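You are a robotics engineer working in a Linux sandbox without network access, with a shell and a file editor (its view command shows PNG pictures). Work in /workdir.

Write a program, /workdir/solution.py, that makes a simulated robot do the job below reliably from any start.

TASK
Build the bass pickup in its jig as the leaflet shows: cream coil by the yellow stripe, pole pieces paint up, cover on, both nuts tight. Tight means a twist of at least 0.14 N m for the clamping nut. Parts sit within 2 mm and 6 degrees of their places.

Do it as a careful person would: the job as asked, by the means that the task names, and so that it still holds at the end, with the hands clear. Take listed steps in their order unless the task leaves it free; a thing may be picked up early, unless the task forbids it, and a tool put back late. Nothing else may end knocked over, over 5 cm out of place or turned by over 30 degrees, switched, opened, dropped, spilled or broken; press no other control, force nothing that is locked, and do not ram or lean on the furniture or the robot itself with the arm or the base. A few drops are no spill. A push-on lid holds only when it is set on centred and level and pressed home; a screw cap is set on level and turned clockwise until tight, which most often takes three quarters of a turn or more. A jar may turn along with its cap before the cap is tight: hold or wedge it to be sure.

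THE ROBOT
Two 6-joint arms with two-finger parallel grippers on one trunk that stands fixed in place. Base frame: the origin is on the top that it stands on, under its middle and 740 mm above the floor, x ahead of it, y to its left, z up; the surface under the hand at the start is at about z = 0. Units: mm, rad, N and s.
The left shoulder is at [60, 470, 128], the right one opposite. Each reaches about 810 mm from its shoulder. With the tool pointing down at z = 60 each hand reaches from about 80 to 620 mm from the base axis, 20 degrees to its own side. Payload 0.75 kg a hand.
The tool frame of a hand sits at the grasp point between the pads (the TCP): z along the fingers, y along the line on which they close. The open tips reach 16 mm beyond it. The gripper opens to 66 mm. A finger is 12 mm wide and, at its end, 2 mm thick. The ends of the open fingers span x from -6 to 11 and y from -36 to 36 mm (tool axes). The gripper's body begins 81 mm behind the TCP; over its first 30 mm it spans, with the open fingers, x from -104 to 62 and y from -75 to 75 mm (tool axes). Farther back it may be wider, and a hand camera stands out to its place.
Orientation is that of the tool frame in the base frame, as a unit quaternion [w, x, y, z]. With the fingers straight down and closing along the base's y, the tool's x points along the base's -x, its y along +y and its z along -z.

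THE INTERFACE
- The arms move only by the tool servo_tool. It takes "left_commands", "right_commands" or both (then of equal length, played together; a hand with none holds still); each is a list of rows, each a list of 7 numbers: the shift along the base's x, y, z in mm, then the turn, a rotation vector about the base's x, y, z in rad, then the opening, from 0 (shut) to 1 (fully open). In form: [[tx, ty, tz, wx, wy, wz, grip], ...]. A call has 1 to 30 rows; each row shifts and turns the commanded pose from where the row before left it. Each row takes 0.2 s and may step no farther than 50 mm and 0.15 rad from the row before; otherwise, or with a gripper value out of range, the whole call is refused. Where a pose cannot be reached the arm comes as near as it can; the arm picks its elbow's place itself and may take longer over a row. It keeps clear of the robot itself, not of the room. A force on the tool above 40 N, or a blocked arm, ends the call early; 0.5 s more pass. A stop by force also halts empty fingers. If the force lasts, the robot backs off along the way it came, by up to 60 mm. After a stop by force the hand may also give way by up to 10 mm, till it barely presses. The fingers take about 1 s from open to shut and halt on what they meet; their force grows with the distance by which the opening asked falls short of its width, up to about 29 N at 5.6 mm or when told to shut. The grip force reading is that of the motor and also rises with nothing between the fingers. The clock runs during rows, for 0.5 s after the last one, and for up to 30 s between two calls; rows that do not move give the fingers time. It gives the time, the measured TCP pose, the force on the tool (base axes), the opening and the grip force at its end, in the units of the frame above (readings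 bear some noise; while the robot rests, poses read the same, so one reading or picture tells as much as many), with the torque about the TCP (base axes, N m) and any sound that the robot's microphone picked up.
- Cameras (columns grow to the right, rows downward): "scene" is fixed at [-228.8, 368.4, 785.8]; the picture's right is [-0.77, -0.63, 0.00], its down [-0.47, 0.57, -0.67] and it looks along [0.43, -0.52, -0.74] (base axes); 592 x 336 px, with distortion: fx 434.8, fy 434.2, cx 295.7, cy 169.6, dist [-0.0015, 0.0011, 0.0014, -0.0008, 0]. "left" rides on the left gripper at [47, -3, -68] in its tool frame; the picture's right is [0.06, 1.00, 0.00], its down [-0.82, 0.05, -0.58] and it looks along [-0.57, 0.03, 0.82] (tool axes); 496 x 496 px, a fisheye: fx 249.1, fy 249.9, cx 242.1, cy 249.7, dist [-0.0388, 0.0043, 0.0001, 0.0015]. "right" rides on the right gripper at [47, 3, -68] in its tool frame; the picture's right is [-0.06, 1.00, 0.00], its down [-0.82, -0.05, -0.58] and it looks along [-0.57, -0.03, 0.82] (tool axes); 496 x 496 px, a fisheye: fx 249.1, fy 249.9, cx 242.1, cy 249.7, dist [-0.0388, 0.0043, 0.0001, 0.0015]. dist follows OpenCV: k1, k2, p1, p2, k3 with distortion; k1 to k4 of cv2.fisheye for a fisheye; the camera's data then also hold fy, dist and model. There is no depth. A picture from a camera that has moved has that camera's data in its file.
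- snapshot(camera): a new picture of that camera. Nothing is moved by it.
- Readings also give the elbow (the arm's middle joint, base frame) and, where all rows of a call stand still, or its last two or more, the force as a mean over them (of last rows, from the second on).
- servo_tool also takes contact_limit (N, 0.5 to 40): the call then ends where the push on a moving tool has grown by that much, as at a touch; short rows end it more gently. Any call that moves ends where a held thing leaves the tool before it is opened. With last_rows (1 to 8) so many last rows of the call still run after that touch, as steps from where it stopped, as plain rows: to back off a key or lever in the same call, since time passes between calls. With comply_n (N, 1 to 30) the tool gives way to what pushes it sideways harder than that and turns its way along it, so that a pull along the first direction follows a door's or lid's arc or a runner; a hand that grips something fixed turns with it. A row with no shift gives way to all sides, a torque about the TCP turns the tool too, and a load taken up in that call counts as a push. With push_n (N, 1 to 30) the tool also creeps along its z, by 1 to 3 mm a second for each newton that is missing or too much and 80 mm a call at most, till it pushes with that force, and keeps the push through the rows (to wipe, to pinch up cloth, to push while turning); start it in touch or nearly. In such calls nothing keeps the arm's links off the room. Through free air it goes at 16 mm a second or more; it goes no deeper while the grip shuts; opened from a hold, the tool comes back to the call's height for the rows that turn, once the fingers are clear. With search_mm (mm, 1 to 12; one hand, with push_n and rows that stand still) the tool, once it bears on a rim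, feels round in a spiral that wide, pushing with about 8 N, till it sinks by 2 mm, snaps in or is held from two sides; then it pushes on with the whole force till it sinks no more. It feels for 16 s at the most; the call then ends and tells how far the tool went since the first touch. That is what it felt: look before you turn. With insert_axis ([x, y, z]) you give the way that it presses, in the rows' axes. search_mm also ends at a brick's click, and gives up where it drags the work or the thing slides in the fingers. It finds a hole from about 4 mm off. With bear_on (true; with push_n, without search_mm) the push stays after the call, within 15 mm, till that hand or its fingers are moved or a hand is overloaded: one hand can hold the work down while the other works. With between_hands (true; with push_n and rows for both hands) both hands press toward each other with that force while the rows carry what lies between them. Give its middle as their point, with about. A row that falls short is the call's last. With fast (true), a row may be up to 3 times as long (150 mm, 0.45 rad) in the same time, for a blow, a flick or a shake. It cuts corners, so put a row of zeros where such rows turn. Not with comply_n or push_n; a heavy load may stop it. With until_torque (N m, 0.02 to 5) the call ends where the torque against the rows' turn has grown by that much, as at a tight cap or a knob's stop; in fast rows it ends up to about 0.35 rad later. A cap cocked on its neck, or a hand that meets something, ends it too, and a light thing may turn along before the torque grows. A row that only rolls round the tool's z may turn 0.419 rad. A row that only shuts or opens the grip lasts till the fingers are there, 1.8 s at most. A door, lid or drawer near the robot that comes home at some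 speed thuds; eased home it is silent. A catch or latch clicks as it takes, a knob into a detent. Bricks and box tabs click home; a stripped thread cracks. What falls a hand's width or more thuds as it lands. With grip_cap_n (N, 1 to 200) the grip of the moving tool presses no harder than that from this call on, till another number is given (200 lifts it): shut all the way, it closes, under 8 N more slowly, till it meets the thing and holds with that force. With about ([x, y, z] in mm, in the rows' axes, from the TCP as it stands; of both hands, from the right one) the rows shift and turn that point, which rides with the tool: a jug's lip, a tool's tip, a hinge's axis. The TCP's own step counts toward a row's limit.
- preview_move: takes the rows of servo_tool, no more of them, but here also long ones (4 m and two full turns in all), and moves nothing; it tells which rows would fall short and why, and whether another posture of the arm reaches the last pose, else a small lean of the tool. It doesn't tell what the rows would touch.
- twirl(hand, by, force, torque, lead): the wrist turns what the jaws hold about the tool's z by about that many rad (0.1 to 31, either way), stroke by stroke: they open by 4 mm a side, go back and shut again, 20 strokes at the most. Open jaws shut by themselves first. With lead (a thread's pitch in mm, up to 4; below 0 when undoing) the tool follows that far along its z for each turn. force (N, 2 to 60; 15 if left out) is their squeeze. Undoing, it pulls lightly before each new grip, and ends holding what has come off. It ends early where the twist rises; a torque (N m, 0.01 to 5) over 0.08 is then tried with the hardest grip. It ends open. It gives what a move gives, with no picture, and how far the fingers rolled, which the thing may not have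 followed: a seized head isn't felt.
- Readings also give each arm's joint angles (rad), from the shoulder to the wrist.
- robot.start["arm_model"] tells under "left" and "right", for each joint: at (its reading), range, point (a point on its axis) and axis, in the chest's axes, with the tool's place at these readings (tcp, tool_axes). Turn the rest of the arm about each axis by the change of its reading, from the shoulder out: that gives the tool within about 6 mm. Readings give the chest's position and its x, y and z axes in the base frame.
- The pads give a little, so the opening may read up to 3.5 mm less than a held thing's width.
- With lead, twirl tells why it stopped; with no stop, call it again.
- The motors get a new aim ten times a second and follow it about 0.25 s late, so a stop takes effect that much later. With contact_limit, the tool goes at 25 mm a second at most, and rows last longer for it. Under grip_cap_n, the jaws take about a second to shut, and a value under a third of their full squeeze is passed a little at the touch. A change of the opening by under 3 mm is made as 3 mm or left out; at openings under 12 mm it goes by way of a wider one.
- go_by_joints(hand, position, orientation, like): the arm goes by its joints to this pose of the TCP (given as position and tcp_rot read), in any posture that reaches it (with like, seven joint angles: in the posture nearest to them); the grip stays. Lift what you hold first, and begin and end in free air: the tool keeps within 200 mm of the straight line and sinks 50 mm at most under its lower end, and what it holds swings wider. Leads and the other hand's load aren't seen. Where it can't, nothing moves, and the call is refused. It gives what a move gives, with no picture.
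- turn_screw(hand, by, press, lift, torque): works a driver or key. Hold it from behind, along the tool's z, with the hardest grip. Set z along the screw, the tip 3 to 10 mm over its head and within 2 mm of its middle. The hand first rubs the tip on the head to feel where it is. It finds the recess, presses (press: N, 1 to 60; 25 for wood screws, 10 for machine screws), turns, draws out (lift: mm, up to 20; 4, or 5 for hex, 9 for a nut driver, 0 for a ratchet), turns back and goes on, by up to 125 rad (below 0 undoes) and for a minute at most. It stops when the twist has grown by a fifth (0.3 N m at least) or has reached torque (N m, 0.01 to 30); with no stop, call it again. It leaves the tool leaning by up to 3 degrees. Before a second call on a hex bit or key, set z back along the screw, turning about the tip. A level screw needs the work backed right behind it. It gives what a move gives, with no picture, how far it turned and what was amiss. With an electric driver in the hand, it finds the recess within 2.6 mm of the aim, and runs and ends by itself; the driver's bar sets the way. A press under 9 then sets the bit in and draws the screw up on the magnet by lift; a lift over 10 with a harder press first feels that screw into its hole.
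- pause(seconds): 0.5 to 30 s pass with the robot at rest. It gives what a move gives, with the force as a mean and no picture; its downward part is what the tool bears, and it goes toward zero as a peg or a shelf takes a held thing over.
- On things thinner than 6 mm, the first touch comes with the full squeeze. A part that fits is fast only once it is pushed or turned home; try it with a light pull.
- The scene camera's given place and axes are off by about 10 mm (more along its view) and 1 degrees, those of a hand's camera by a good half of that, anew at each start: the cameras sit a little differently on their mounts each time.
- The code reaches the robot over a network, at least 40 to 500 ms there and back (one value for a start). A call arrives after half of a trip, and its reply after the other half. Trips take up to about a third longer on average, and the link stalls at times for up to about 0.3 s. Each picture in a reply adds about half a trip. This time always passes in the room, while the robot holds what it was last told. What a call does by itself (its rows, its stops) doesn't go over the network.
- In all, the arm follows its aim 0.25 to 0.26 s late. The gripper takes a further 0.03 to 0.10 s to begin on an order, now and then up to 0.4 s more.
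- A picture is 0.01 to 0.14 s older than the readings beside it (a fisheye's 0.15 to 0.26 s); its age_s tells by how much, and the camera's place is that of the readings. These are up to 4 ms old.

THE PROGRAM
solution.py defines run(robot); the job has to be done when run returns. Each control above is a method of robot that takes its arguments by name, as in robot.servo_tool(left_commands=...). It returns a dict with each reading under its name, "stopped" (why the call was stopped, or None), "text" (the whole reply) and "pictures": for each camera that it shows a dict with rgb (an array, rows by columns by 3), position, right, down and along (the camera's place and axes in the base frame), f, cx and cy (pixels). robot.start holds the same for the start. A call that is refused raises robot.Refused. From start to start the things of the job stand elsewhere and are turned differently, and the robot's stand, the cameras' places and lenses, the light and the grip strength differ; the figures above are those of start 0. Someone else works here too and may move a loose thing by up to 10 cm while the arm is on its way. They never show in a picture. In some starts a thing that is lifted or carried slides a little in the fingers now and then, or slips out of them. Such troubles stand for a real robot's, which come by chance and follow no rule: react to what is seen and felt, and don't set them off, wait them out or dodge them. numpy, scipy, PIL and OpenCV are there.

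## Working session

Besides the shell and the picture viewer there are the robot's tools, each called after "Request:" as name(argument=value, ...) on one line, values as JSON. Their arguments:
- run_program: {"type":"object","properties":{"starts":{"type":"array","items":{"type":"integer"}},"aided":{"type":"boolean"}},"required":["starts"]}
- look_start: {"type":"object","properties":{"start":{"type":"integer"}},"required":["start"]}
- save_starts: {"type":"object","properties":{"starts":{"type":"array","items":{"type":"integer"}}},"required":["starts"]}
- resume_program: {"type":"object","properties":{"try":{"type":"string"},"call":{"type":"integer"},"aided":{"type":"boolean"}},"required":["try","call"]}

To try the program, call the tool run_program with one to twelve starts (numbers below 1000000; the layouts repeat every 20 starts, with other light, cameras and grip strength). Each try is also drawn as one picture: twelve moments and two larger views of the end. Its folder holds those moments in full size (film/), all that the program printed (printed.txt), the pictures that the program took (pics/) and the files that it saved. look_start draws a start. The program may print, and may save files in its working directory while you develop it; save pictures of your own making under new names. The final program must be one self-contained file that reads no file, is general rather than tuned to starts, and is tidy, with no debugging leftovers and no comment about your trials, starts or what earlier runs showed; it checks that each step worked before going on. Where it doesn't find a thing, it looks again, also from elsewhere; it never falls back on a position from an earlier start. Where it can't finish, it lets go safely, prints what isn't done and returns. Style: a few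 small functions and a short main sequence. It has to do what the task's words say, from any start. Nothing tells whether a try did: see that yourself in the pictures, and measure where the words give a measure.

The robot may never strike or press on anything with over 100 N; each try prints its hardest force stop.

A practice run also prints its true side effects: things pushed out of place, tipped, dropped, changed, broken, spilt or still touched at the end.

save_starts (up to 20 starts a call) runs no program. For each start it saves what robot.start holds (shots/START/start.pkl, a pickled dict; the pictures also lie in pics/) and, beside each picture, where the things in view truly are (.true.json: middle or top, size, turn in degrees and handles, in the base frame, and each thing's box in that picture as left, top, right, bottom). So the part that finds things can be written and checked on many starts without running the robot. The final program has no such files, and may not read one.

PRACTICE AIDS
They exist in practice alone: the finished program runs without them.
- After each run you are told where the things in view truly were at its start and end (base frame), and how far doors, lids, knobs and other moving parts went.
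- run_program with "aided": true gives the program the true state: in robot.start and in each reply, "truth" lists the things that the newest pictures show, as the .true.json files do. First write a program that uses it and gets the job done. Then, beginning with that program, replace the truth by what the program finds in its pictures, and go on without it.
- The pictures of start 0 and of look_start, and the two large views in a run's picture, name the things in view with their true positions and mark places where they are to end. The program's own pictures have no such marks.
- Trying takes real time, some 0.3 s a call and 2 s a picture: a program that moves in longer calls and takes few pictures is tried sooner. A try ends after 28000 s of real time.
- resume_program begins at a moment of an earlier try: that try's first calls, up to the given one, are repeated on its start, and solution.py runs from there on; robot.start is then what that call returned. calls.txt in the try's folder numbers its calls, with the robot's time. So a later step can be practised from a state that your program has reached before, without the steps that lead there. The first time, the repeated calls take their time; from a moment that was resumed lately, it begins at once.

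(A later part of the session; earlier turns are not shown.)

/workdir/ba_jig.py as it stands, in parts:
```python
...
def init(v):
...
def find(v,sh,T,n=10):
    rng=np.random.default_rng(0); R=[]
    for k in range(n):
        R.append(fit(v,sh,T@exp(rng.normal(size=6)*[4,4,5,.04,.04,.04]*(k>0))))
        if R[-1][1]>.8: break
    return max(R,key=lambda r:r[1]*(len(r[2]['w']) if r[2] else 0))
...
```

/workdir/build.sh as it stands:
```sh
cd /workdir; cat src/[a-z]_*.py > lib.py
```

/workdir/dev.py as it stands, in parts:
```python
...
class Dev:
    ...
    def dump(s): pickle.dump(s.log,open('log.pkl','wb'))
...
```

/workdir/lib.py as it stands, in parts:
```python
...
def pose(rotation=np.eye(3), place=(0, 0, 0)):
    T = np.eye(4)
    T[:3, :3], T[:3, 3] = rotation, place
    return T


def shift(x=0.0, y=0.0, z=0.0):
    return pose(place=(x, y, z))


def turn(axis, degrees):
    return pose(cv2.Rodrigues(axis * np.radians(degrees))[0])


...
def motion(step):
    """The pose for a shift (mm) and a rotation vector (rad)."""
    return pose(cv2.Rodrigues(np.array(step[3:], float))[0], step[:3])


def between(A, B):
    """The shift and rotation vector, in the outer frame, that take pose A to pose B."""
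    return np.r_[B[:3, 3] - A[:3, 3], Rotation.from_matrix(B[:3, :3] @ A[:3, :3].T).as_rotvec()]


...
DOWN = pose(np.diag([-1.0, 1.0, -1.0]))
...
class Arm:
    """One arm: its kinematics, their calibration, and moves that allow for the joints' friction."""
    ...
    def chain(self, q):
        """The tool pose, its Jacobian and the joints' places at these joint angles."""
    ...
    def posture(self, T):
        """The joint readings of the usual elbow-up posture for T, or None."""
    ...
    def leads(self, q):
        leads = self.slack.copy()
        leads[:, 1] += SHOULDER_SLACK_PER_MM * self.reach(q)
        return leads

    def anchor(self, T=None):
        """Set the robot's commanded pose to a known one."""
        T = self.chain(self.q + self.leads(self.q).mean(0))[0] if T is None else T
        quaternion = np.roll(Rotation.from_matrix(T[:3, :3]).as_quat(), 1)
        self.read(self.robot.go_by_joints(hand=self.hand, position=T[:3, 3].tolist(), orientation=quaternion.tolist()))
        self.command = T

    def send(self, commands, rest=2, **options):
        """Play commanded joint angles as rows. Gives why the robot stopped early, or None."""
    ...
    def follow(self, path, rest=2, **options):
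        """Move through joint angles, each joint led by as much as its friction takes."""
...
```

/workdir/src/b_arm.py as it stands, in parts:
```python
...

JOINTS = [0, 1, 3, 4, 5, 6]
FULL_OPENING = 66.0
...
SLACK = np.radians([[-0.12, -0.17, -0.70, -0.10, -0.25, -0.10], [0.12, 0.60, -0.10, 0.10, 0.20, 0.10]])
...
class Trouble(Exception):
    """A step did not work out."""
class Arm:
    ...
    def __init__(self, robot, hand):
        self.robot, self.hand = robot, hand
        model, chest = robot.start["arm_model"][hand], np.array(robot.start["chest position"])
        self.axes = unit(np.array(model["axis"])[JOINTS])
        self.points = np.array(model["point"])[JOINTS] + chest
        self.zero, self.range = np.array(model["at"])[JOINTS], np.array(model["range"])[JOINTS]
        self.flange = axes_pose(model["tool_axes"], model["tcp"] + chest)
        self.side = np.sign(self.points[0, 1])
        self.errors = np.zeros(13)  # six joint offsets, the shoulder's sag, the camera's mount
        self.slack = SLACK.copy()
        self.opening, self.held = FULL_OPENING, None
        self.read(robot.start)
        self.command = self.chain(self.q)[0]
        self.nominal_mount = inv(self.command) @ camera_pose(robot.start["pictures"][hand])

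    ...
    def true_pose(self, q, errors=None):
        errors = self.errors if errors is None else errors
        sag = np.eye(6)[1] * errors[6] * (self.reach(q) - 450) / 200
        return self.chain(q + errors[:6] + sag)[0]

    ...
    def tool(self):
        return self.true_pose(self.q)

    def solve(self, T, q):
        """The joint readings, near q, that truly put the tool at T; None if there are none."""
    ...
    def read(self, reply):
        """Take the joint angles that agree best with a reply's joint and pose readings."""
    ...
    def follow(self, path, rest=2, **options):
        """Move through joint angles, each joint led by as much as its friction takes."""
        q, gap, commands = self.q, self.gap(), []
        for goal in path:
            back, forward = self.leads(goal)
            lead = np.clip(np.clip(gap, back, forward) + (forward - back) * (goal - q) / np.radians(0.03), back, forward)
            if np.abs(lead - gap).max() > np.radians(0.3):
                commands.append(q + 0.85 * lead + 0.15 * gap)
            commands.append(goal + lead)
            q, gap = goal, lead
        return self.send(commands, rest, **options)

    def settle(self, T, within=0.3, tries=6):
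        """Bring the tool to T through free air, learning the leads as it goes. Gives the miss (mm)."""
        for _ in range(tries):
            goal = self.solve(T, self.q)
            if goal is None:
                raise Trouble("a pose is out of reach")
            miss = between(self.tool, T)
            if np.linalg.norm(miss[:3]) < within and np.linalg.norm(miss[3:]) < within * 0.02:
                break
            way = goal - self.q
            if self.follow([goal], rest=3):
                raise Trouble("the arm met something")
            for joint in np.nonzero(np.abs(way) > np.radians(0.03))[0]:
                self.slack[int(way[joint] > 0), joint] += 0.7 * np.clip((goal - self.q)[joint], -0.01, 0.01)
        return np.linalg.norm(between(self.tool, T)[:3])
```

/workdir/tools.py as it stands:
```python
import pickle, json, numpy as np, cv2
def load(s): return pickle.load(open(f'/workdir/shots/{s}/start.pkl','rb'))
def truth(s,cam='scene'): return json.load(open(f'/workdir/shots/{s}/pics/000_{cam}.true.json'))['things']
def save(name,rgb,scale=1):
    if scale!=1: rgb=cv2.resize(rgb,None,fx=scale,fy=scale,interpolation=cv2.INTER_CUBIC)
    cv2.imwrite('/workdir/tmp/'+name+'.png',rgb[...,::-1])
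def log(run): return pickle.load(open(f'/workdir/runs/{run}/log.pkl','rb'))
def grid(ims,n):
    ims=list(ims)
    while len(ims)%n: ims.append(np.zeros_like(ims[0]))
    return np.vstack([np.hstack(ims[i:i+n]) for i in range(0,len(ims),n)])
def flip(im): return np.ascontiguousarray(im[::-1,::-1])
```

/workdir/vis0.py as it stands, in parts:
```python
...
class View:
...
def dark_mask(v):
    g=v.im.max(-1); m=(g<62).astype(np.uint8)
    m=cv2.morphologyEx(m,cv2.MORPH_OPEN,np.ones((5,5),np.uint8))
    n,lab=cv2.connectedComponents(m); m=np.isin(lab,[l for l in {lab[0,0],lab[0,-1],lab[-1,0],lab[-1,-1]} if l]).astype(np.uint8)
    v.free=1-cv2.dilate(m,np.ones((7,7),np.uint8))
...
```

Request:
run_program(starts=[0])

```text
start 0: the program ran to its end; ended at 424 s after 263 calls; force stops 0; side effects: none; picture: runs/009_start0/film.png
truly, at the start (base frame, mm): pickup baseplate middle [233.0, 185.0, 18.0], turned -90.0 degrees; pickup coil middle [416.0, 22.0, 6.0], turned 140.0 degrees; pole piece middle [73.0, -230.0, 10.0], turned -43.0 degrees; pole piece middle [144.0, -315.0, 10.0], turned 14.0 degrees; pole piece middle [153.0, -176.0, 10.0], turned 116.0 degrees; pole piece middle [191.0, -347.0, 10.0], turned -127.0 degrees; pickup coil middle [317.0, 140.0, 6.0], turned 90.0 degrees; pole piece middle [173.0, -229.0, 10.0], turned 5.0 degrees; pole piece middle [222.0, -330.0, 14.0], turned -90.0 degrees; pole piece middle [205.0, -193.0, 10.0], turned 113.0 degrees; pole piece middle [114.0, -221.0, 10.0], turned 143.0 degrees; pickup cover middle [426.0, 152.0, 10.0], turned -117.0 degrees; clamping nut middle [379.0, -98.0, 11.0], turned -174.0 degrees; clamping nut middle [330.0, -231.0, 11.0], turned 122.0 degrees; leaflet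 middle [602.0, -106.0, 133.0], turned -90.0 degrees
truly, at the end (base frame, mm): pickup baseplate middle [233.0, 185.0, 18.0], turned -90.0 degrees; pickup coil middle [416.0, 22.0, 6.0], turned 140.0 degrees; pole piece middle [73.0, -230.0, 10.0], turned -43.0 degrees; pole piece middle [144.0, -315.0, 10.0], turned 14.0 degrees; pole piece middle [153.0, -176.0, 10.0], turned 116.0 degrees; pole piece middle [191.0, -347.0, 10.0], turned -127.0 degrees; pickup coil middle [317.0, 140.0, 6.0], turned 90.0 degrees; pole piece middle [173.0, -229.0, 10.0], turned 5.0 degrees; pole piece middle [205.0, -193.0, 10.0], turned 113.0 degrees; pole piece middle [114.0, -221.0, 10.0], turned 143.0 degrees; pickup cover middle [426.0, 152.0, 10.0], turned -117.0 degrees; clamping nut middle [379.0, -98.0, 11.0], turned -174.0 degrees; clamping nut middle [330.0, -231.0, 11.0], turned 122.0 degrees; leaflet middle [602.0, -106.0, 133.0], turned -90.0 degrees
mean [0.72 0.61 0.69 0.83 0.73] max [1.5  1.07 1.01 2.28 1.41] [-0.01 -0.02  0.05  0.11  0.02 -0.17 -0.02 -0.16  0.19  0.03 -0.07  0.07]
    [-0.13 -0.36 -0.16] [0.08 0.18 0.57] [-0.19 -0.    0.13] [0.92 0.7  0.09]
    [ 0.14 -0.08  0.52] [ 0.28 -0.04  0.06] [-0.35  0.12 -0.25] [-0.24 -0.94 -0.95]
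    [-0.07 -0.58  0.69] [ 0.2  -0.01  0.  ] [ 0.62  0.18 -0.03] [ 0.37  0.11 -0.48]
mean [1.1  0.7  0.75 0.64 0.85] max [1.83 1.44 1.66 1.17 1.89] [-0.13 -0.13 -0.   -0.    0.1  -0.21 -0.15 -0.14  0.2  -0.1  -0.08 -0.14]
    [ 0.23 -0.08 -0.91] [0.09 0.44 1.29] [0.3  0.57 0.53] [-0.29 -0.54  0.26]
    [0.13 0.2  0.06] [ 0.   -0.24 -1.14] [0.02 0.09 1.09] [0.31 0.29 0.17]
    [-0.15 -1.77 -0.22] [-0.29 -0.34 -0.22] [ 0.07 -0.21  0.01] [-0.29  0.16 -0.21]
mean [1.3  1.03 1.06 0.9  0.72] max [2.26 1.86 3.16 1.86 1.19] [-0.06 -0.15  0.08 -0.24  0.09 -0.02  0.03 -0.26  0.11 -0.03 -0.04 -0.02]
    [0.35 0.22 1.12] [-1.   -0.98 -2.17] [-0.17  0.01  1.63] [1.01 0.36 1.46]
    [-0.29 -0.11 -1.61] [0.26 0.01 1.38] [ 0.03 -0.25 -0.33] [ 0.29 -0.18 -0.15]
    [-0.28 -0.05  0.81] [-0.19 -0.25  0.97] [-0.2   0.1   0.29] [ 0.22  0.24 -0.05]
```

```bash
cd /workdir && cat > solution.py <<'E'
import sys; sys.path.insert(0,'/workdir')
from lib import *
import pickle
def run(robot):
    a=Arm(robot,'right'); a.anchor(); out=[]
    T=shift(263,-50,90)@turn(Z,90)@DOWN; q=a.posture(T); a.follow(np.linspace(a.q,q,8)[1:],rest=10)
    for j in range(5):
        c=a.q+a.leads(a.q).mean(0); a.send([c],10); e=np.eye(6)[j]; half=np.degrees(np.diff(a.leads(a.q),axis=0)[0,j]/2)
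        st=[.03,.05,.05,.06,.06][j]
        for s in (1,-1):
            for k in range(16):
                x=s*(half+st*(k-6))-(0 if s>0 else -9*st); a.send([c+e*np.radians(x)],3)
                out.append((j,x,a.q-c,a.reply['right_position'],a.chain(a.q)[1][:3,j]))
    pickle.dump(out,open('r.pkl','wb'))
E
```

```text
(no output)
```

Request:
run_program(starts=[0])

```text
start 0: the program ran to its end; ended at 253 s after 167 calls; force stops 0; side effects: none; picture: runs/010_start0/film.png
truly, at the start (base frame, mm): pickup baseplate middle [233.0, 185.0, 18.0], turned -90.0 degrees; pickup coil middle [416.0, 22.0, 6.0], turned 140.0 degrees; pole piece middle [73.0, -230.0, 10.0], turned -43.0 degrees; pole piece middle [144.0, -315.0, 10.0], turned 14.0 degrees; pole piece middle [153.0, -176.0, 10.0], turned 116.0 degrees; pole piece middle [191.0, -347.0, 10.0], turned -127.0 degrees; pickup coil middle [317.0, 140.0, 6.0], turned 90.0 degrees; pole piece middle [173.0, -229.0, 10.0], turned 5.0 degrees; pole piece middle [222.0, -330.0, 14.0], turned -90.0 degrees; pole piece middle [205.0, -193.0, 10.0], turned 113.0 degrees; pole piece middle [114.0, -221.0, 10.0], turned 143.0 degrees; pickup cover middle [426.0, 152.0, 10.0], turned -117.0 degrees; clamping nut middle [379.0, -98.0, 11.0], turned -174.0 degrees; clamping nut middle [330.0, -231.0, 11.0], turned 122.0 degrees; leaflet middle [602.0, -106.0, 133.0], turned -90.0 degrees
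truly, at the end (base frame, mm): pickup baseplate middle [233.0, 185.0, 18.0], turned -90.0 degrees; pickup coil middle [416.0, 22.0, 6.0], turned 140.0 degrees; pole piece middle [73.0, -230.0, 10.0], turned -43.0 degrees; pole piece middle [144.0, -315.0, 10.0], turned 14.0 degrees; pole piece middle [153.0, -176.0, 10.0], turned 116.0 degrees; pole piece middle [191.0, -347.0, 10.0], turned -127.0 degrees; pickup coil middle [317.0, 140.0, 6.0], turned 90.0 degrees; pole piece middle [173.0, -229.0, 10.0], turned 5.0 degrees; pole piece middle [205.0, -193.0, 10.0], turned 113.0 degrees; pole piece middle [114.0, -221.0, 10.0], turned 143.0 degrees; pickup cover middle [426.0, 152.0, 10.0], turned -117.0 degrees; clamping nut middle [379.0, -98.0, 11.0], turned -174.0 degrees; clamping nut middle [330.0, -231.0, 11.0], turned 122.0 degrees; leaflet middle [602.0, -106.0, 133.0], turned -90.0 degrees
```

```bash
cd /workdir && cat > t.py <<'E'
import pickle,numpy as np,glob
np.set_printoptions(precision=2,suppress=True,linewidth=250)
D=pickle.load(open(sorted(glob.glob('runs/*/r.pkl'))[-1],'rb'))
for j in range(5):
    d=[x for x in D if x[0]==j]; P=np.array([x[3] for x in d]); J=d[0][4]; P-=P[0]; al=P@J/np.linalg.norm(J)
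    print(j,'mm/deg',np.linalg.norm(J)*np.pi/180); print(' cmd',np.array([x[1] for x in d])); print(' q  ',np.degrees([x[2][j] for x in d])); print(' mm ',al); print(' off',np.linalg.norm(P-np.outer(al,J/np.linalg.norm(J)),axis=1))
E
python t.py
```

```text
0 mm/deg 8.123131677200622
 cmd [-0.06 -0.03  0.    0.03  0.06  0.09  0.12  0.15  0.18  0.21  0.24  0.27  0.3   0.33  0.36  0.39  0.33  0.3   0.27  0.24  0.21  0.18  0.15  0.12  0.09  0.06  0.03  0.   -0.03 -0.06 -0.09 -0.12]
 q   [-0.01  0.02  0.02  0.02  0.05  0.06  0.07  0.09  0.1   0.14  0.15  0.16  0.18  0.18  0.19  0.29  0.29  0.29  0.29  0.29  0.26  0.26  0.26  0.27  0.26  0.26  0.24  0.23  0.23  0.15  0.15  0.14]
 mm  [0.   0.04 0.09 0.09 0.13 0.13 0.39 0.62 0.71 0.8  0.93 1.02 1.11 1.25 1.34 2.76 2.76 2.72 2.76 2.72 2.27 2.32 2.32 2.36 2.23 2.23 2.1  2.01 1.96 1.25 1.2  1.07]
 off [0.   0.31 0.44 0.63 0.84 1.12 1.25 1.25 1.23 1.3  1.32 1.4  1.38 1.49 1.48 1.74 1.66 1.53 1.37 1.24 1.06 0.82 0.91 1.04 1.11 1.02 1.   1.11 1.07 1.03 0.99 0.88]
1 mm/deg 8.166054422446386
 cmd [ 0.9   0.95  1.    1.05  1.1   1.15  1.2   1.25  1.3   1.35  1.4   1.45  1.5   1.55  1.6   1.65 -0.45 -0.5  -0.55 -0.6  -0.65 -0.7  -0.75 -0.8  -0.85 -0.9  -0.95 -1.   -1.05 -1.1  -1.15 -1.2 ]
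 q   [1.28 1.27 1.31 1.35 1.38 1.39 1.43 1.45 1.45 1.89 1.9  1.94 1.97 1.97 2.   2.05 2.   1.97 1.89 1.87 1.86 1.79 1.79 1.74 1.66 1.64 1.6  1.56 1.51 1.45 1.42 1.37]
 mm  [ 0.    0.27  0.67  0.77  0.98  1.07  1.25  1.66  1.9   4.28  4.36  4.46  4.55  4.63  5.    5.31  5.23  4.83  4.44  3.96  3.64  2.93  2.53  2.02  1.32  0.91  0.61  0.21 -0.2  -0.5  -1.   -1.5 ]
 off [0.   0.34 0.41 0.38 0.37 0.38 0.71 0.62 0.27 1.13 0.9  0.87 0.76 0.64 0.56 0.64 0.53 0.65 0.65 0.83 0.78 0.71 0.71 1.28 1.22 1.17 1.26 1.17 0.89 0.89 0.9  0.71]
2 mm/deg 7.040451426085467
 cmd [-0.    0.05  0.1   0.15  0.2   0.25  0.3   0.35  0.4   0.45  0.5   0.55  0.6   0.65  0.7   0.75  0.45  0.4   0.35  0.3   0.25  0.2   0.15  0.1   0.05  0.   -0.05 -0.1  -0.15 -0.2  -0.25 -0.3 ]
 q   [0.34 0.33 0.33 0.34 0.35 0.41 0.43 0.53 0.45 0.45 0.45 0.5  0.51 0.61 0.8  0.8  0.65 0.64 0.64 0.63 0.62 0.55 0.53 0.31 0.25 0.24 0.22 0.14 0.16 0.17 0.15 0.06]
 mm  [ 0.   -0.21 -0.18 -0.04 -0.01 -0.    0.2   0.37  0.62  0.52  0.55  0.68  0.81  1.42  2.63  2.66  2.44  1.71  1.78  1.64  1.41  1.11  0.97 -0.35 -0.71 -0.89 -1.08 -1.38 -1.57 -1.6  -1.91 -2.24]
 off [0.   0.09 0.17 0.14 0.22 0.22 0.2  0.23 0.34 0.3  0.39 0.35 0.69 0.71 0.57 0.66 1.18 0.93 0.91 0.95 0.92 0.91 0.95 0.93 0.91 0.91 0.94 1.28 1.57 1.48 1.45 1.35]
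3 mm/deg 3.351685352993492
 cmd [-0.26 -0.2  -0.14 -0.08 -0.02  0.04  0.1   0.16  0.22  0.28  0.34  0.4   0.46  0.52  0.58  0.64  0.8   0.74  0.68  0.62  0.56  0.5   0.44  0.38  0.32  0.26  0.2   0.14  0.08  0.02 -0.04 -0.1 ]
 q   [-0.02 -0.01 -0.01 -0.01 -0.01 -0.01 -0.12 -0.11 -0.11  0.27  0.27  0.27  0.27  0.28  0.28  0.28  0.56  0.66  0.66  0.68  0.49  0.48  0.48  0.48  0.47  0.48  0.48  0.5  -0.02 -0.04 -0.04 -0.04]
 mm  [ 0.    0.04 -0.01  0.04  0.22  0.44  0.48  0.62  0.75  1.64  1.68  1.64  1.64  1.64  1.68  1.72  3.02  2.98  3.03  3.03  2.67  2.63  2.72  2.63  2.54  2.45  2.36  2.23  0.66  0.66  0.75  0.75]
 off [0.   0.22 0.46 0.59 0.64 0.74 0.86 0.88 0.99 1.2  1.34 1.29 1.29 1.29 1.42 1.47 1.61 1.48 1.42 1.33 1.31 1.18 1.17 1.12 1.13 1.14 1.25 1.24 1.57 1.67 1.66 1.66]
4 mm/deg 3.485519007041051
 cmd [-0.13 -0.07 -0.01  0.05  0.11  0.17  0.23  0.29  0.34  0.41  0.46  0.53  0.58  0.65  0.7   0.77  0.68  0.61  0.56  0.49  0.44  0.38  0.32  0.26  0.2   0.14  0.08  0.02 -0.04 -0.1  -0.16 -0.22]
 q   [ 0.16  0.14  0.17  0.17  0.09 -0.05 -0.04  0.34  0.38  0.38  0.45  0.38  0.39  0.36  0.55  0.58  0.65  0.65  0.66  0.67  0.67  0.65  0.65  0.62  0.65  0.64  0.31  0.27  0.23  0.23  0.25  0.25]
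 mm  [ 0.   -0.13 -0.   -0.    0.09 -0.14 -0.04  1.21  1.16  1.07  1.07  1.07  1.2   1.34  1.92  1.83  1.78  1.69  1.6   1.7   1.74  1.74  1.65  1.47  1.24  1.06 -0.07 -0.16 -0.29 -0.38 -0.51 -0.61]
 off [0.   0.11 0.4  0.4  0.4  0.3  0.22 0.21 0.33 0.51 0.61 0.61 0.51 0.41 0.33 0.43 0.62 0.72 1.12 1.17 1.05 1.05 1.14 1.32 1.52 1.61 1.74 1.75 1.73 1.84 1.83 1.93]
```

```bash
cd /workdir && python - <<'E'
s=open('src/b_arm.py').read()
s=s.replace('''            lead = np.clip(np.clip(gap, back, forward) + (forward - back) * (goal - q) / np.radians(0.03), back, forward)
''','''            lead = back + (forward - back) * np.clip(0.5 + (goal - q) / np.radians(0.3), 0, 1)
''')
s=s.replace('''            way = goal - self.q
            if self.follow([goal], rest=3):
                raise Trouble("the arm met something")
            for joint in np.nonzero(np.abs(way) > np.radians(0.03))[0]:
                self.slack[int(way[joint] > 0), joint] += 0.7 * np.clip((goal - self.q)[joint], -0.01, 0.01)
''','''            share = np.clip(0.5 + (goal - self.q) / np.radians(0.3), 0, 1)
            if self.follow([goal], rest=REST):
                raise Trouble("the arm met something")
            self.slack += GAIN * np.array([1 - share, share]) * np.clip(goal - self.q, -0.01, 0.01)
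''')
s=s.replace('JOINTS = [','REST,GAIN=8,.4\nJOINTS = [')
open('src/b_arm.py','w').write(s)
E
sh build.sh
cat > solution.py <<'E'
import sys,time; sys.path.insert(0,'/workdir')
import lib
from lib import *
np.set_printoptions(precision=2,suppress=True,linewidth=200)
def run(robot):
    rng=np.random.default_rng(0)
    a=Arm(robot,'right'); a.anchor()
    for lib.REST,lib.GAIN in ((3,.4),(12,.4),(12,.15)):
      t=time.time()
      for x,y,z,w in [(150,-250,70,0),(240,0,90,60)]:
        T=shift(x,y,z)@turn(Z,w)@DOWN; q=a.posture(T); a.follow(np.linspace(a.q,q,8)[1:]); E=[]
        for k in range(10):
            G=T@motion(rng.normal(size=6)*[1.5,1.5,1.5,.008,.008,.015]); e=[]
            for i in range(5): a.settle(G,.05,1); e.append(np.linalg.norm(between(a.tool,G)[:3]))
            E.append(e)
        print(lib.REST,lib.GAIN,'mean',np.mean(E,0),'max',np.max(E,0),np.degrees(a.slack-SLACK).ravel())
      print(time.time()-t)
E
```

```text
(no output)
```

Request:
run_program(starts=[0])

```text
start 0: the program ran to its end; ended at 859 s after 307 calls; force stops 0; side effects: none; picture: runs/011_start0/film.png
truly, at the start (base frame, mm): pickup baseplate middle [233.0, 185.0, 18.0], turned -90.0 degrees; pickup coil middle [416.0, 22.0, 6.0], turned 140.0 degrees; pole piece middle [73.0, -230.0, 10.0], turned -43.0 degrees; pole piece middle [144.0, -315.0, 10.0], turned 14.0 degrees; pole piece middle [153.0, -176.0, 10.0], turned 116.0 degrees; pole piece middle [191.0, -347.0, 10.0], turned -127.0 degrees; pickup coil middle [317.0, 140.0, 6.0], turned 90.0 degrees; pole piece middle [173.0, -229.0, 10.0], turned 5.0 degrees; pole piece middle [222.0, -330.0, 14.0], turned -90.0 degrees; pole piece middle [205.0, -193.0, 10.0], turned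 113.0 degrees; pole piece middle [114.0, -221.0, 10.0], turned 143.0 degrees; pickup cover middle [426.0, 152.0, 10.0], turned -117.0 degrees; clamping nut middle [379.0, -98.0, 11.0], turned -174.0 degrees; clamping nut middle [330.0, -231.0, 11.0], turned 122.0 degrees; leaflet middle [602.0, -106.0, 133.0], turned -90.0 degrees
truly, at the end (base frame, mm): pickup baseplate middle [233.0, 185.0, 18.0], turned -90.0 degrees; pickup coil middle [416.0, 22.0, 6.0], turned 140.0 degrees; pole piece middle [73.0, -230.0, 10.0], turned -43.0 degrees; pole piece middle [144.0, -315.0, 10.0], turned 14.0 degrees; pole piece middle [153.0, -176.0, 10.0], turned 116.0 degrees; pole piece middle [191.0, -347.0, 10.0], turned -127.0 degrees; pickup coil middle [317.0, 140.0, 6.0], turned 90.0 degrees; pole piece middle [173.0, -229.0, 10.0], turned 5.0 degrees; pole piece middle [205.0, -193.0, 10.0], turned 113.0 degrees; pole piece middle [114.0, -221.0, 10.0], turned 143.0 degrees; pickup cover middle [426.0, 152.0, 10.0], turned -117.0 degrees; clamping nut middle [379.0, -98.0, 11.0], turned -174.0 degrees; clamping nut middle [330.0, -231.0, 11.0], turned 122.0 degrees; leaflet middle [602.0, -106.0, 133.0], turned -90.0 degrees
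3 0.4 mean [0.73 0.56 0.37 0.27 0.33] max [1.04 1.58 0.85 0.39 0.7 ] [-0.04 -0.21  0.15 -0.08 -0.04  0.01  0.06 -0.06  0.26  0.16 -0.15  0.1 ]
3 0.4 mean [1.26 0.79 0.79 0.42 0.7 ] max [1.91 1.31 2.23 1.12 1.24] [-0.06 -0.14  0.19 -0.03 -0.13 -0.07  0.05 -0.09  0.24 -0.02 -0.05  0.01]
44.128422021865845
12 0.4 mean [0.66 0.62 0.5  0.64 0.43] max [1.2  1.4  1.09 1.43 0.64] [-0.03  0.04  0.15 -0.1  -0.08 -0.11  0.02  0.03  0.24  0.05 -0.07 -0.06]
12 0.4 mean [1.68 0.9  1.01 0.74 0.56] max [3.52 2.34 3.56 3.41 0.87] [-0.06  0.04  0.43  0.01 -0.11 -0.33  0.01 -0.02  0.21  0.22 -0.45 -0.22]
79.86713147163391
12 0.15 mean [0.77 0.34 0.33 0.37 0.37] max [2.13 0.86 0.44 0.55 0.81] [-0.04  0.04  0.33 -0.18 -0.08 -0.14  0.09 -0.01  0.22  0.06 -0.3   0.07]
12 0.15 mean [1.1  0.73 0.95 0.76 0.9 ] max [1.76 1.23 2.59 1.65 2.08] [-0.04 -0.04  0.5  -0.04 -0.32 -0.34  0.06 -0.    0.38  0.12 -0.49 -0.09]
77.32648301124573
```

```bash
cd /workdir; export OMP_NUM_THREADS=1; sed -i 's/^REST,GAIN=8,.4$//; s/rest=REST/rest=3/; s/GAIN \*/0.3 */' src/b_arm.py; cat > t.py <<'E'
from tools import *
ims=[]
for run in ('005_start0','005_start17'):
    L=log(run)
    for i in (66,68,71,73,75,77): ims.append(cv2.resize(flip(L[i]['pic']['rgb'])[210:360,165:315],None,fx=2.5,fy=2.5,interpolation=cv2.INTER_CUBIC))
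save('a',grid(ims,4))
E
python t.py
```

```text
(no output)
```

View /workdir/tmp/a.png

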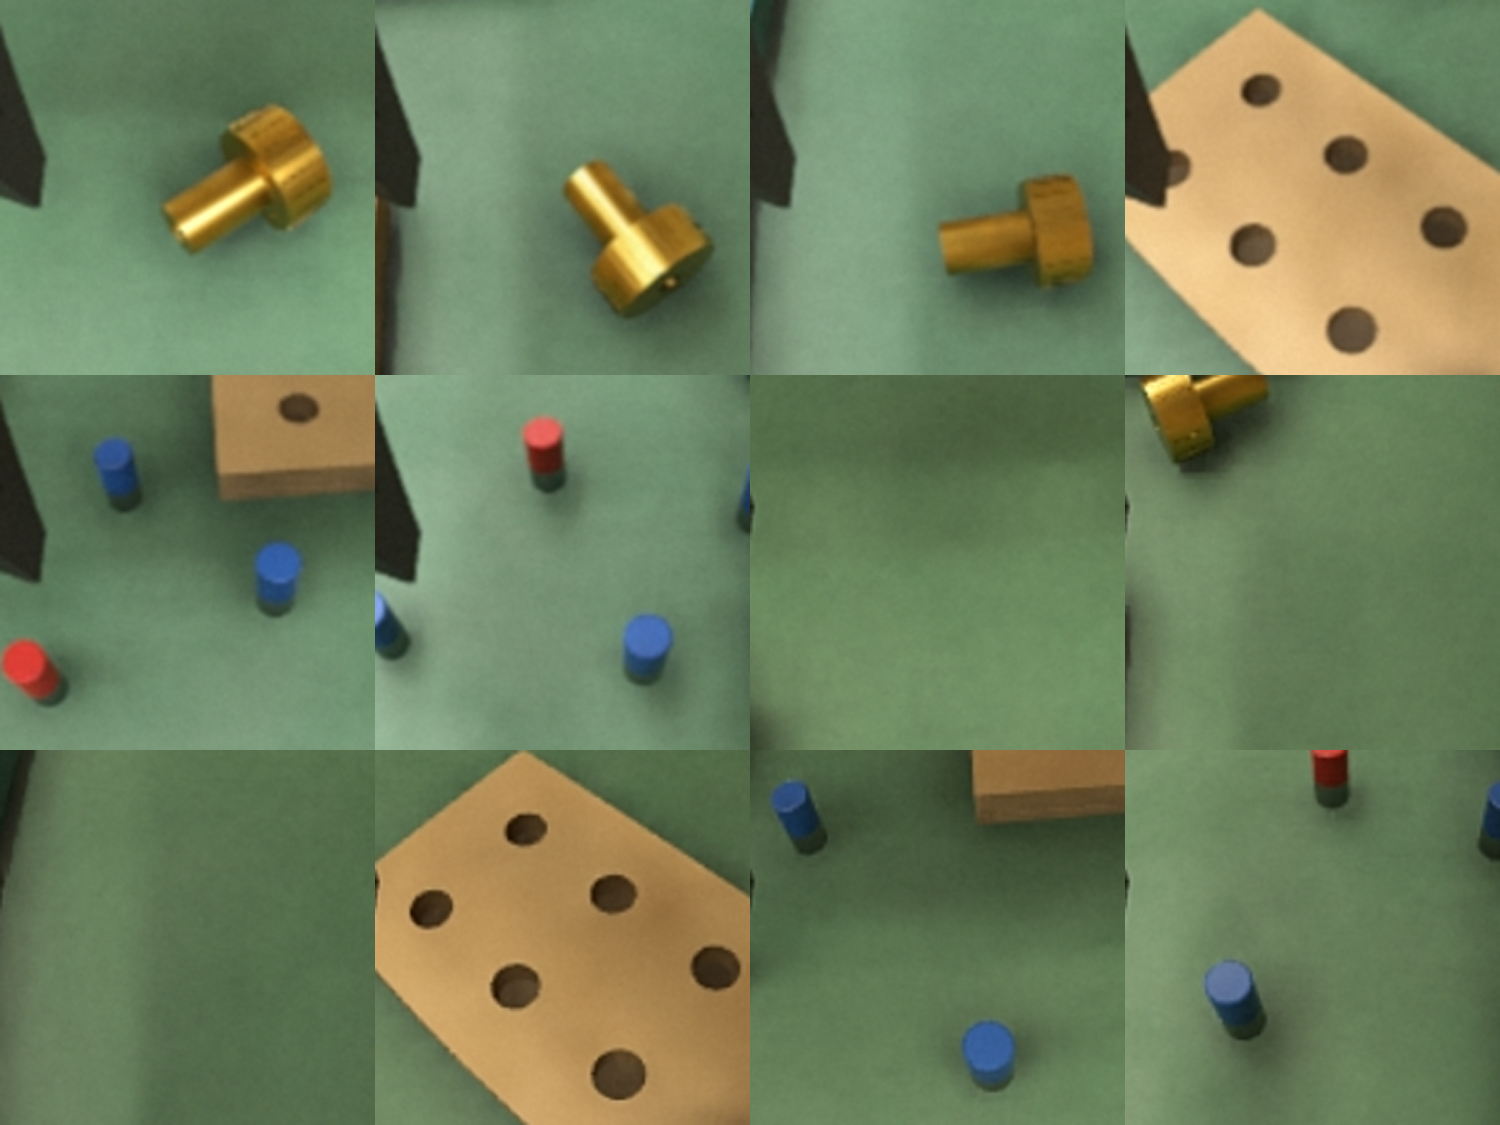

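```bash
cd /workdir && cat >> src/b_arm.py <<'E'

    def line(self, start, end):
        """Joint angles along the tool's straight line from one posture to another, or None."""
        a, b = self.true_pose(start)[:3, 3], self.true_pose(end)[:3, 3]
        count = int(max(np.linalg.norm(b - a) / 30, np.abs(end - start).max() / 0.13)) + 1
        path = []
        for share in np.linspace(0, 1, count + 1)[1:]:
            q = start + share * (end - start)
            path.append(self.solve(pose(self.true_pose(q)[:3, :3], a + share * (b - a)), q))
            if path[-1] is None:
                return None
        return path
E
sh build.sh
cat > collect.py <<'E'
import sys,time,pickle; sys.path.insert(0,'/workdir')
from lib import *
import vis0, ba_jig, kin0
def run(robot):
    A={h:Arm(robot,h) for h in ('left','right')}; log=[]
    def go(a,T):
        q=a.posture(T); p=None if q is None else a.line(a.q,q)
        if p is None: print('no way',a.hand,T[:3,3]); return False
        r=a.follow(p,rest=4)
        if r: print(r)
        return True
    def snap(a,tag):
        pic=robot.snapshot(camera=a.hand)['pictures'][a.hand]; log.append(dict(h=a.hand,tag=tag,pic=pic,r={k:v for k,v in a.reply.items() if k!='pictures'})); return pic
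    for a in A.values():
        a.anchor(); p=a.tool[:3,3]; go(a,shift(230,p[1],p[2])@DOWN)
    for a in A.values(): go(a,shift(230,a.side*400,220)@DOWN)
    for a in A.values():
        s=a.side; J=[]
        for x,y,z,w in ((200,380,190,0),(160,230,190,-100),(190,230,190,170),(190,230,190,0),(190,60,190,0),(270,140,170,30),(270,300,170,0)):
            if go(a,shift(x,s*y,z)@turn(Z,s*w)@DOWN):
                v=vis0.View(snap(a,'survey')); vis0.dark_mask(v); T=ba_jig.init(v)
                if T is not None:
                    T,sc,m=ba_jig.find(v,kin0.jig(),T,6)
                    if m is not None and len(m['w'])>120: J.append((sc,(v.T@T)[:2,3]))
        sc,j=max(J,key=lambda x:x[0]); print(sc,j.round())
        for dy,z,w,tilt in ((30,110,0,0),(60,110,-90,0),(20,110,-45,15),(20,110,80,-15),(30,120,20,-20)):
            if go(a,shift(j[0],j[1]+s*dy,z)@turn(Z,s*w)@turn(Y,-tilt)@DOWN): snap(a,'jig')
        go(a,shift(230,s*400,220)@DOWN)
    pickle.dump(dict(start=robot.start,log=log),open('views.pkl','wb'))
E
cp collect.py solution.py
```

```text
(no output)
```

Request:
run_program(starts=[22,23])

```text
start 22: the program ran to its end; ended at 131 s after 60 calls; force stops 0; side effects: none; picture: runs/012_start22/film.png
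truly, at the start (base frame, mm): pickup baseplate middle [133.0, 235.0, 18.0], turned -90.0 degrees; pickup coil middle [199.0, 164.0, 6.0], turned 75.0 degrees; pole piece middle [52.0, -145.0, 10.0], turned 166.0 degrees; pole piece middle [64.0, -103.0, 10.0], turned -132.0 degrees; pole piece middle [190.0, -291.0, 10.0], turned 159.0 degrees; pickup coil middle [371.0, 310.0, 6.0], turned -79.0 degrees; pole piece middle [101.0, -330.0, 10.0], turned -108.0 degrees; pole piece middle [277.0, -50.0, 10.0], turned 15.0 degrees; pickup cover middle [293.0, 170.0, 10.0], turned -63.0 degrees; clamping nut middle [337.0, -83.0, 11.0], turned 99.0 degrees; clamping nut middle [364.0, -287.0, 11.0], turned -49.0 degrees; leaflet middle [487.0, 4.0, 133.0], turned -87.0 degrees
truly, at the end (base frame, mm): pickup baseplate middle [133.0, 235.0, 18.0], turned -90.0 degrees; pickup coil middle [199.0, 164.0, 6.0], turned 75.0 degrees; pole piece middle [35.0, -76.0, 10.0], turned -86.0 degrees; pole piece middle [52.0, -145.0, 10.0], turned 166.0 degrees; pole piece middle [64.0, -103.0, 10.0], turned -132.0 degrees; pole piece middle [190.0, -291.0, 10.0], turned 159.0 degrees; pickup coil middle [371.0, 310.0, 6.0], turned -79.0 degrees; pole piece middle [25.0, -145.0, 10.0], turned 7.0 degrees; pole piece middle [101.0, -330.0, 10.0], turned -108.0 degrees; pole piece middle [277.0, -50.0, 10.0], turned 15.0 degrees; pole piece middle [17.0, -204.0, 10.0], turned -149.0 degrees; pickup cover middle [293.0, 170.0, 10.0], turned -63.0 degrees; clamping nut middle [337.0, -83.0, 11.0], turned 99.0 degrees; clamping nut middle [364.0, -287.0, 11.0], turned -49.0 degrees
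0.9318181818181818 [146. -11.]
0.941908713692946 [152.   7.]

start 23: the program ran to its end; ended at 156 s after 59 calls; force stops 0; side effects: none; picture: runs/012_start23/film.png
truly, at the start (base frame, mm): pickup baseplate middle [83.0, 185.0, 18.0], turned -90.0 degrees; pickup coil middle [259.0, -26.0, 6.0], turned 172.0 degrees; pole piece middle [-58.0, -236.0, 10.0], turned -107.0 degrees; pole piece middle [130.0, -327.0, 10.0], turned 170.0 degrees; pole piece middle [252.0, -236.0, 10.0], turned -160.0 degrees; pole piece middle [206.0, -301.0, 10.0], turned 89.0 degrees; pickup coil middle [190.0, 282.0, 6.0], turned -95.0 degrees; pole piece middle [72.0, -270.0, 14.0], turned -90.0 degrees; pole piece middle [172.0, -371.0, 10.0], turned 43.0 degrees; pole piece middle [149.0, -288.0, 10.0], turned 139.0 degrees; pole piece middle [-9.0, -360.0, 10.0], turned -142.0 degrees; pickup cover middle [238.0, 104.0, 10.0], turned -96.0 degrees; clamping nut middle [183.0, -215.0, 11.0], turned -65.0 degrees; clamping nut middle [295.0, -272.0, 11.0], turned -86.0 degrees; leaflet middle [437.0, -117.0, 133.0], turned -89.0 degrees
truly, at the end (base frame, mm): pickup baseplate middle [83.0, 185.0, 18.0], turned -90.0 degrees; pickup coil middle [259.0, -26.0, 6.0], turned 172.0 degrees; pole piece middle [-58.0, -236.0, 10.0], turned -107.0 degrees; pole piece middle [130.0, -327.0, 10.0], turned 170.0 degrees; pole piece middle [252.0, -236.0, 10.0], turned -160.0 degrees; pole piece middle [206.0, -301.0, 10.0], turned 89.0 degrees; pickup coil middle [190.0, 282.0, 6.0], turned -95.0 degrees; pole piece middle [72.0, -270.0, 14.0], turned -90.0 degrees; pole piece middle [172.0, -371.0, 10.0], turned 43.0 degrees; pole piece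 middle [149.0, -288.0, 10.0], turned 139.0 degrees; pole piece middle [-9.0, -360.0, 10.0], turned -142.0 degrees; pickup cover middle [238.0, 104.0, 10.0], turned -96.0 degrees; clamping nut middle [183.0, -215.0, 11.0], turned -65.0 degrees; clamping nut middle [295.0, -272.0, 11.0], turned -86.0 degrees; leaflet middle [437.0, -117.0, 133.0], turned -89.0 degrees
0.9641434262948207 [ 95. -55.]
0.9348534201954397 [101. -42.]
```

```bash
cd /workdir; cat >> tools.py <<'E'
def views(run): return pickle.load(open(f'/workdir/runs/{run}/views.pkl','rb'))
E
cat > t.py <<'E'
from tools import *
L=views('012_start23')['log']; print(len(L))
save('a',grid([flip(L[i]['pic']['rgb']) for i in (1,4,13,14,15,16)],3))
E
python t.py
```

```text
24
```

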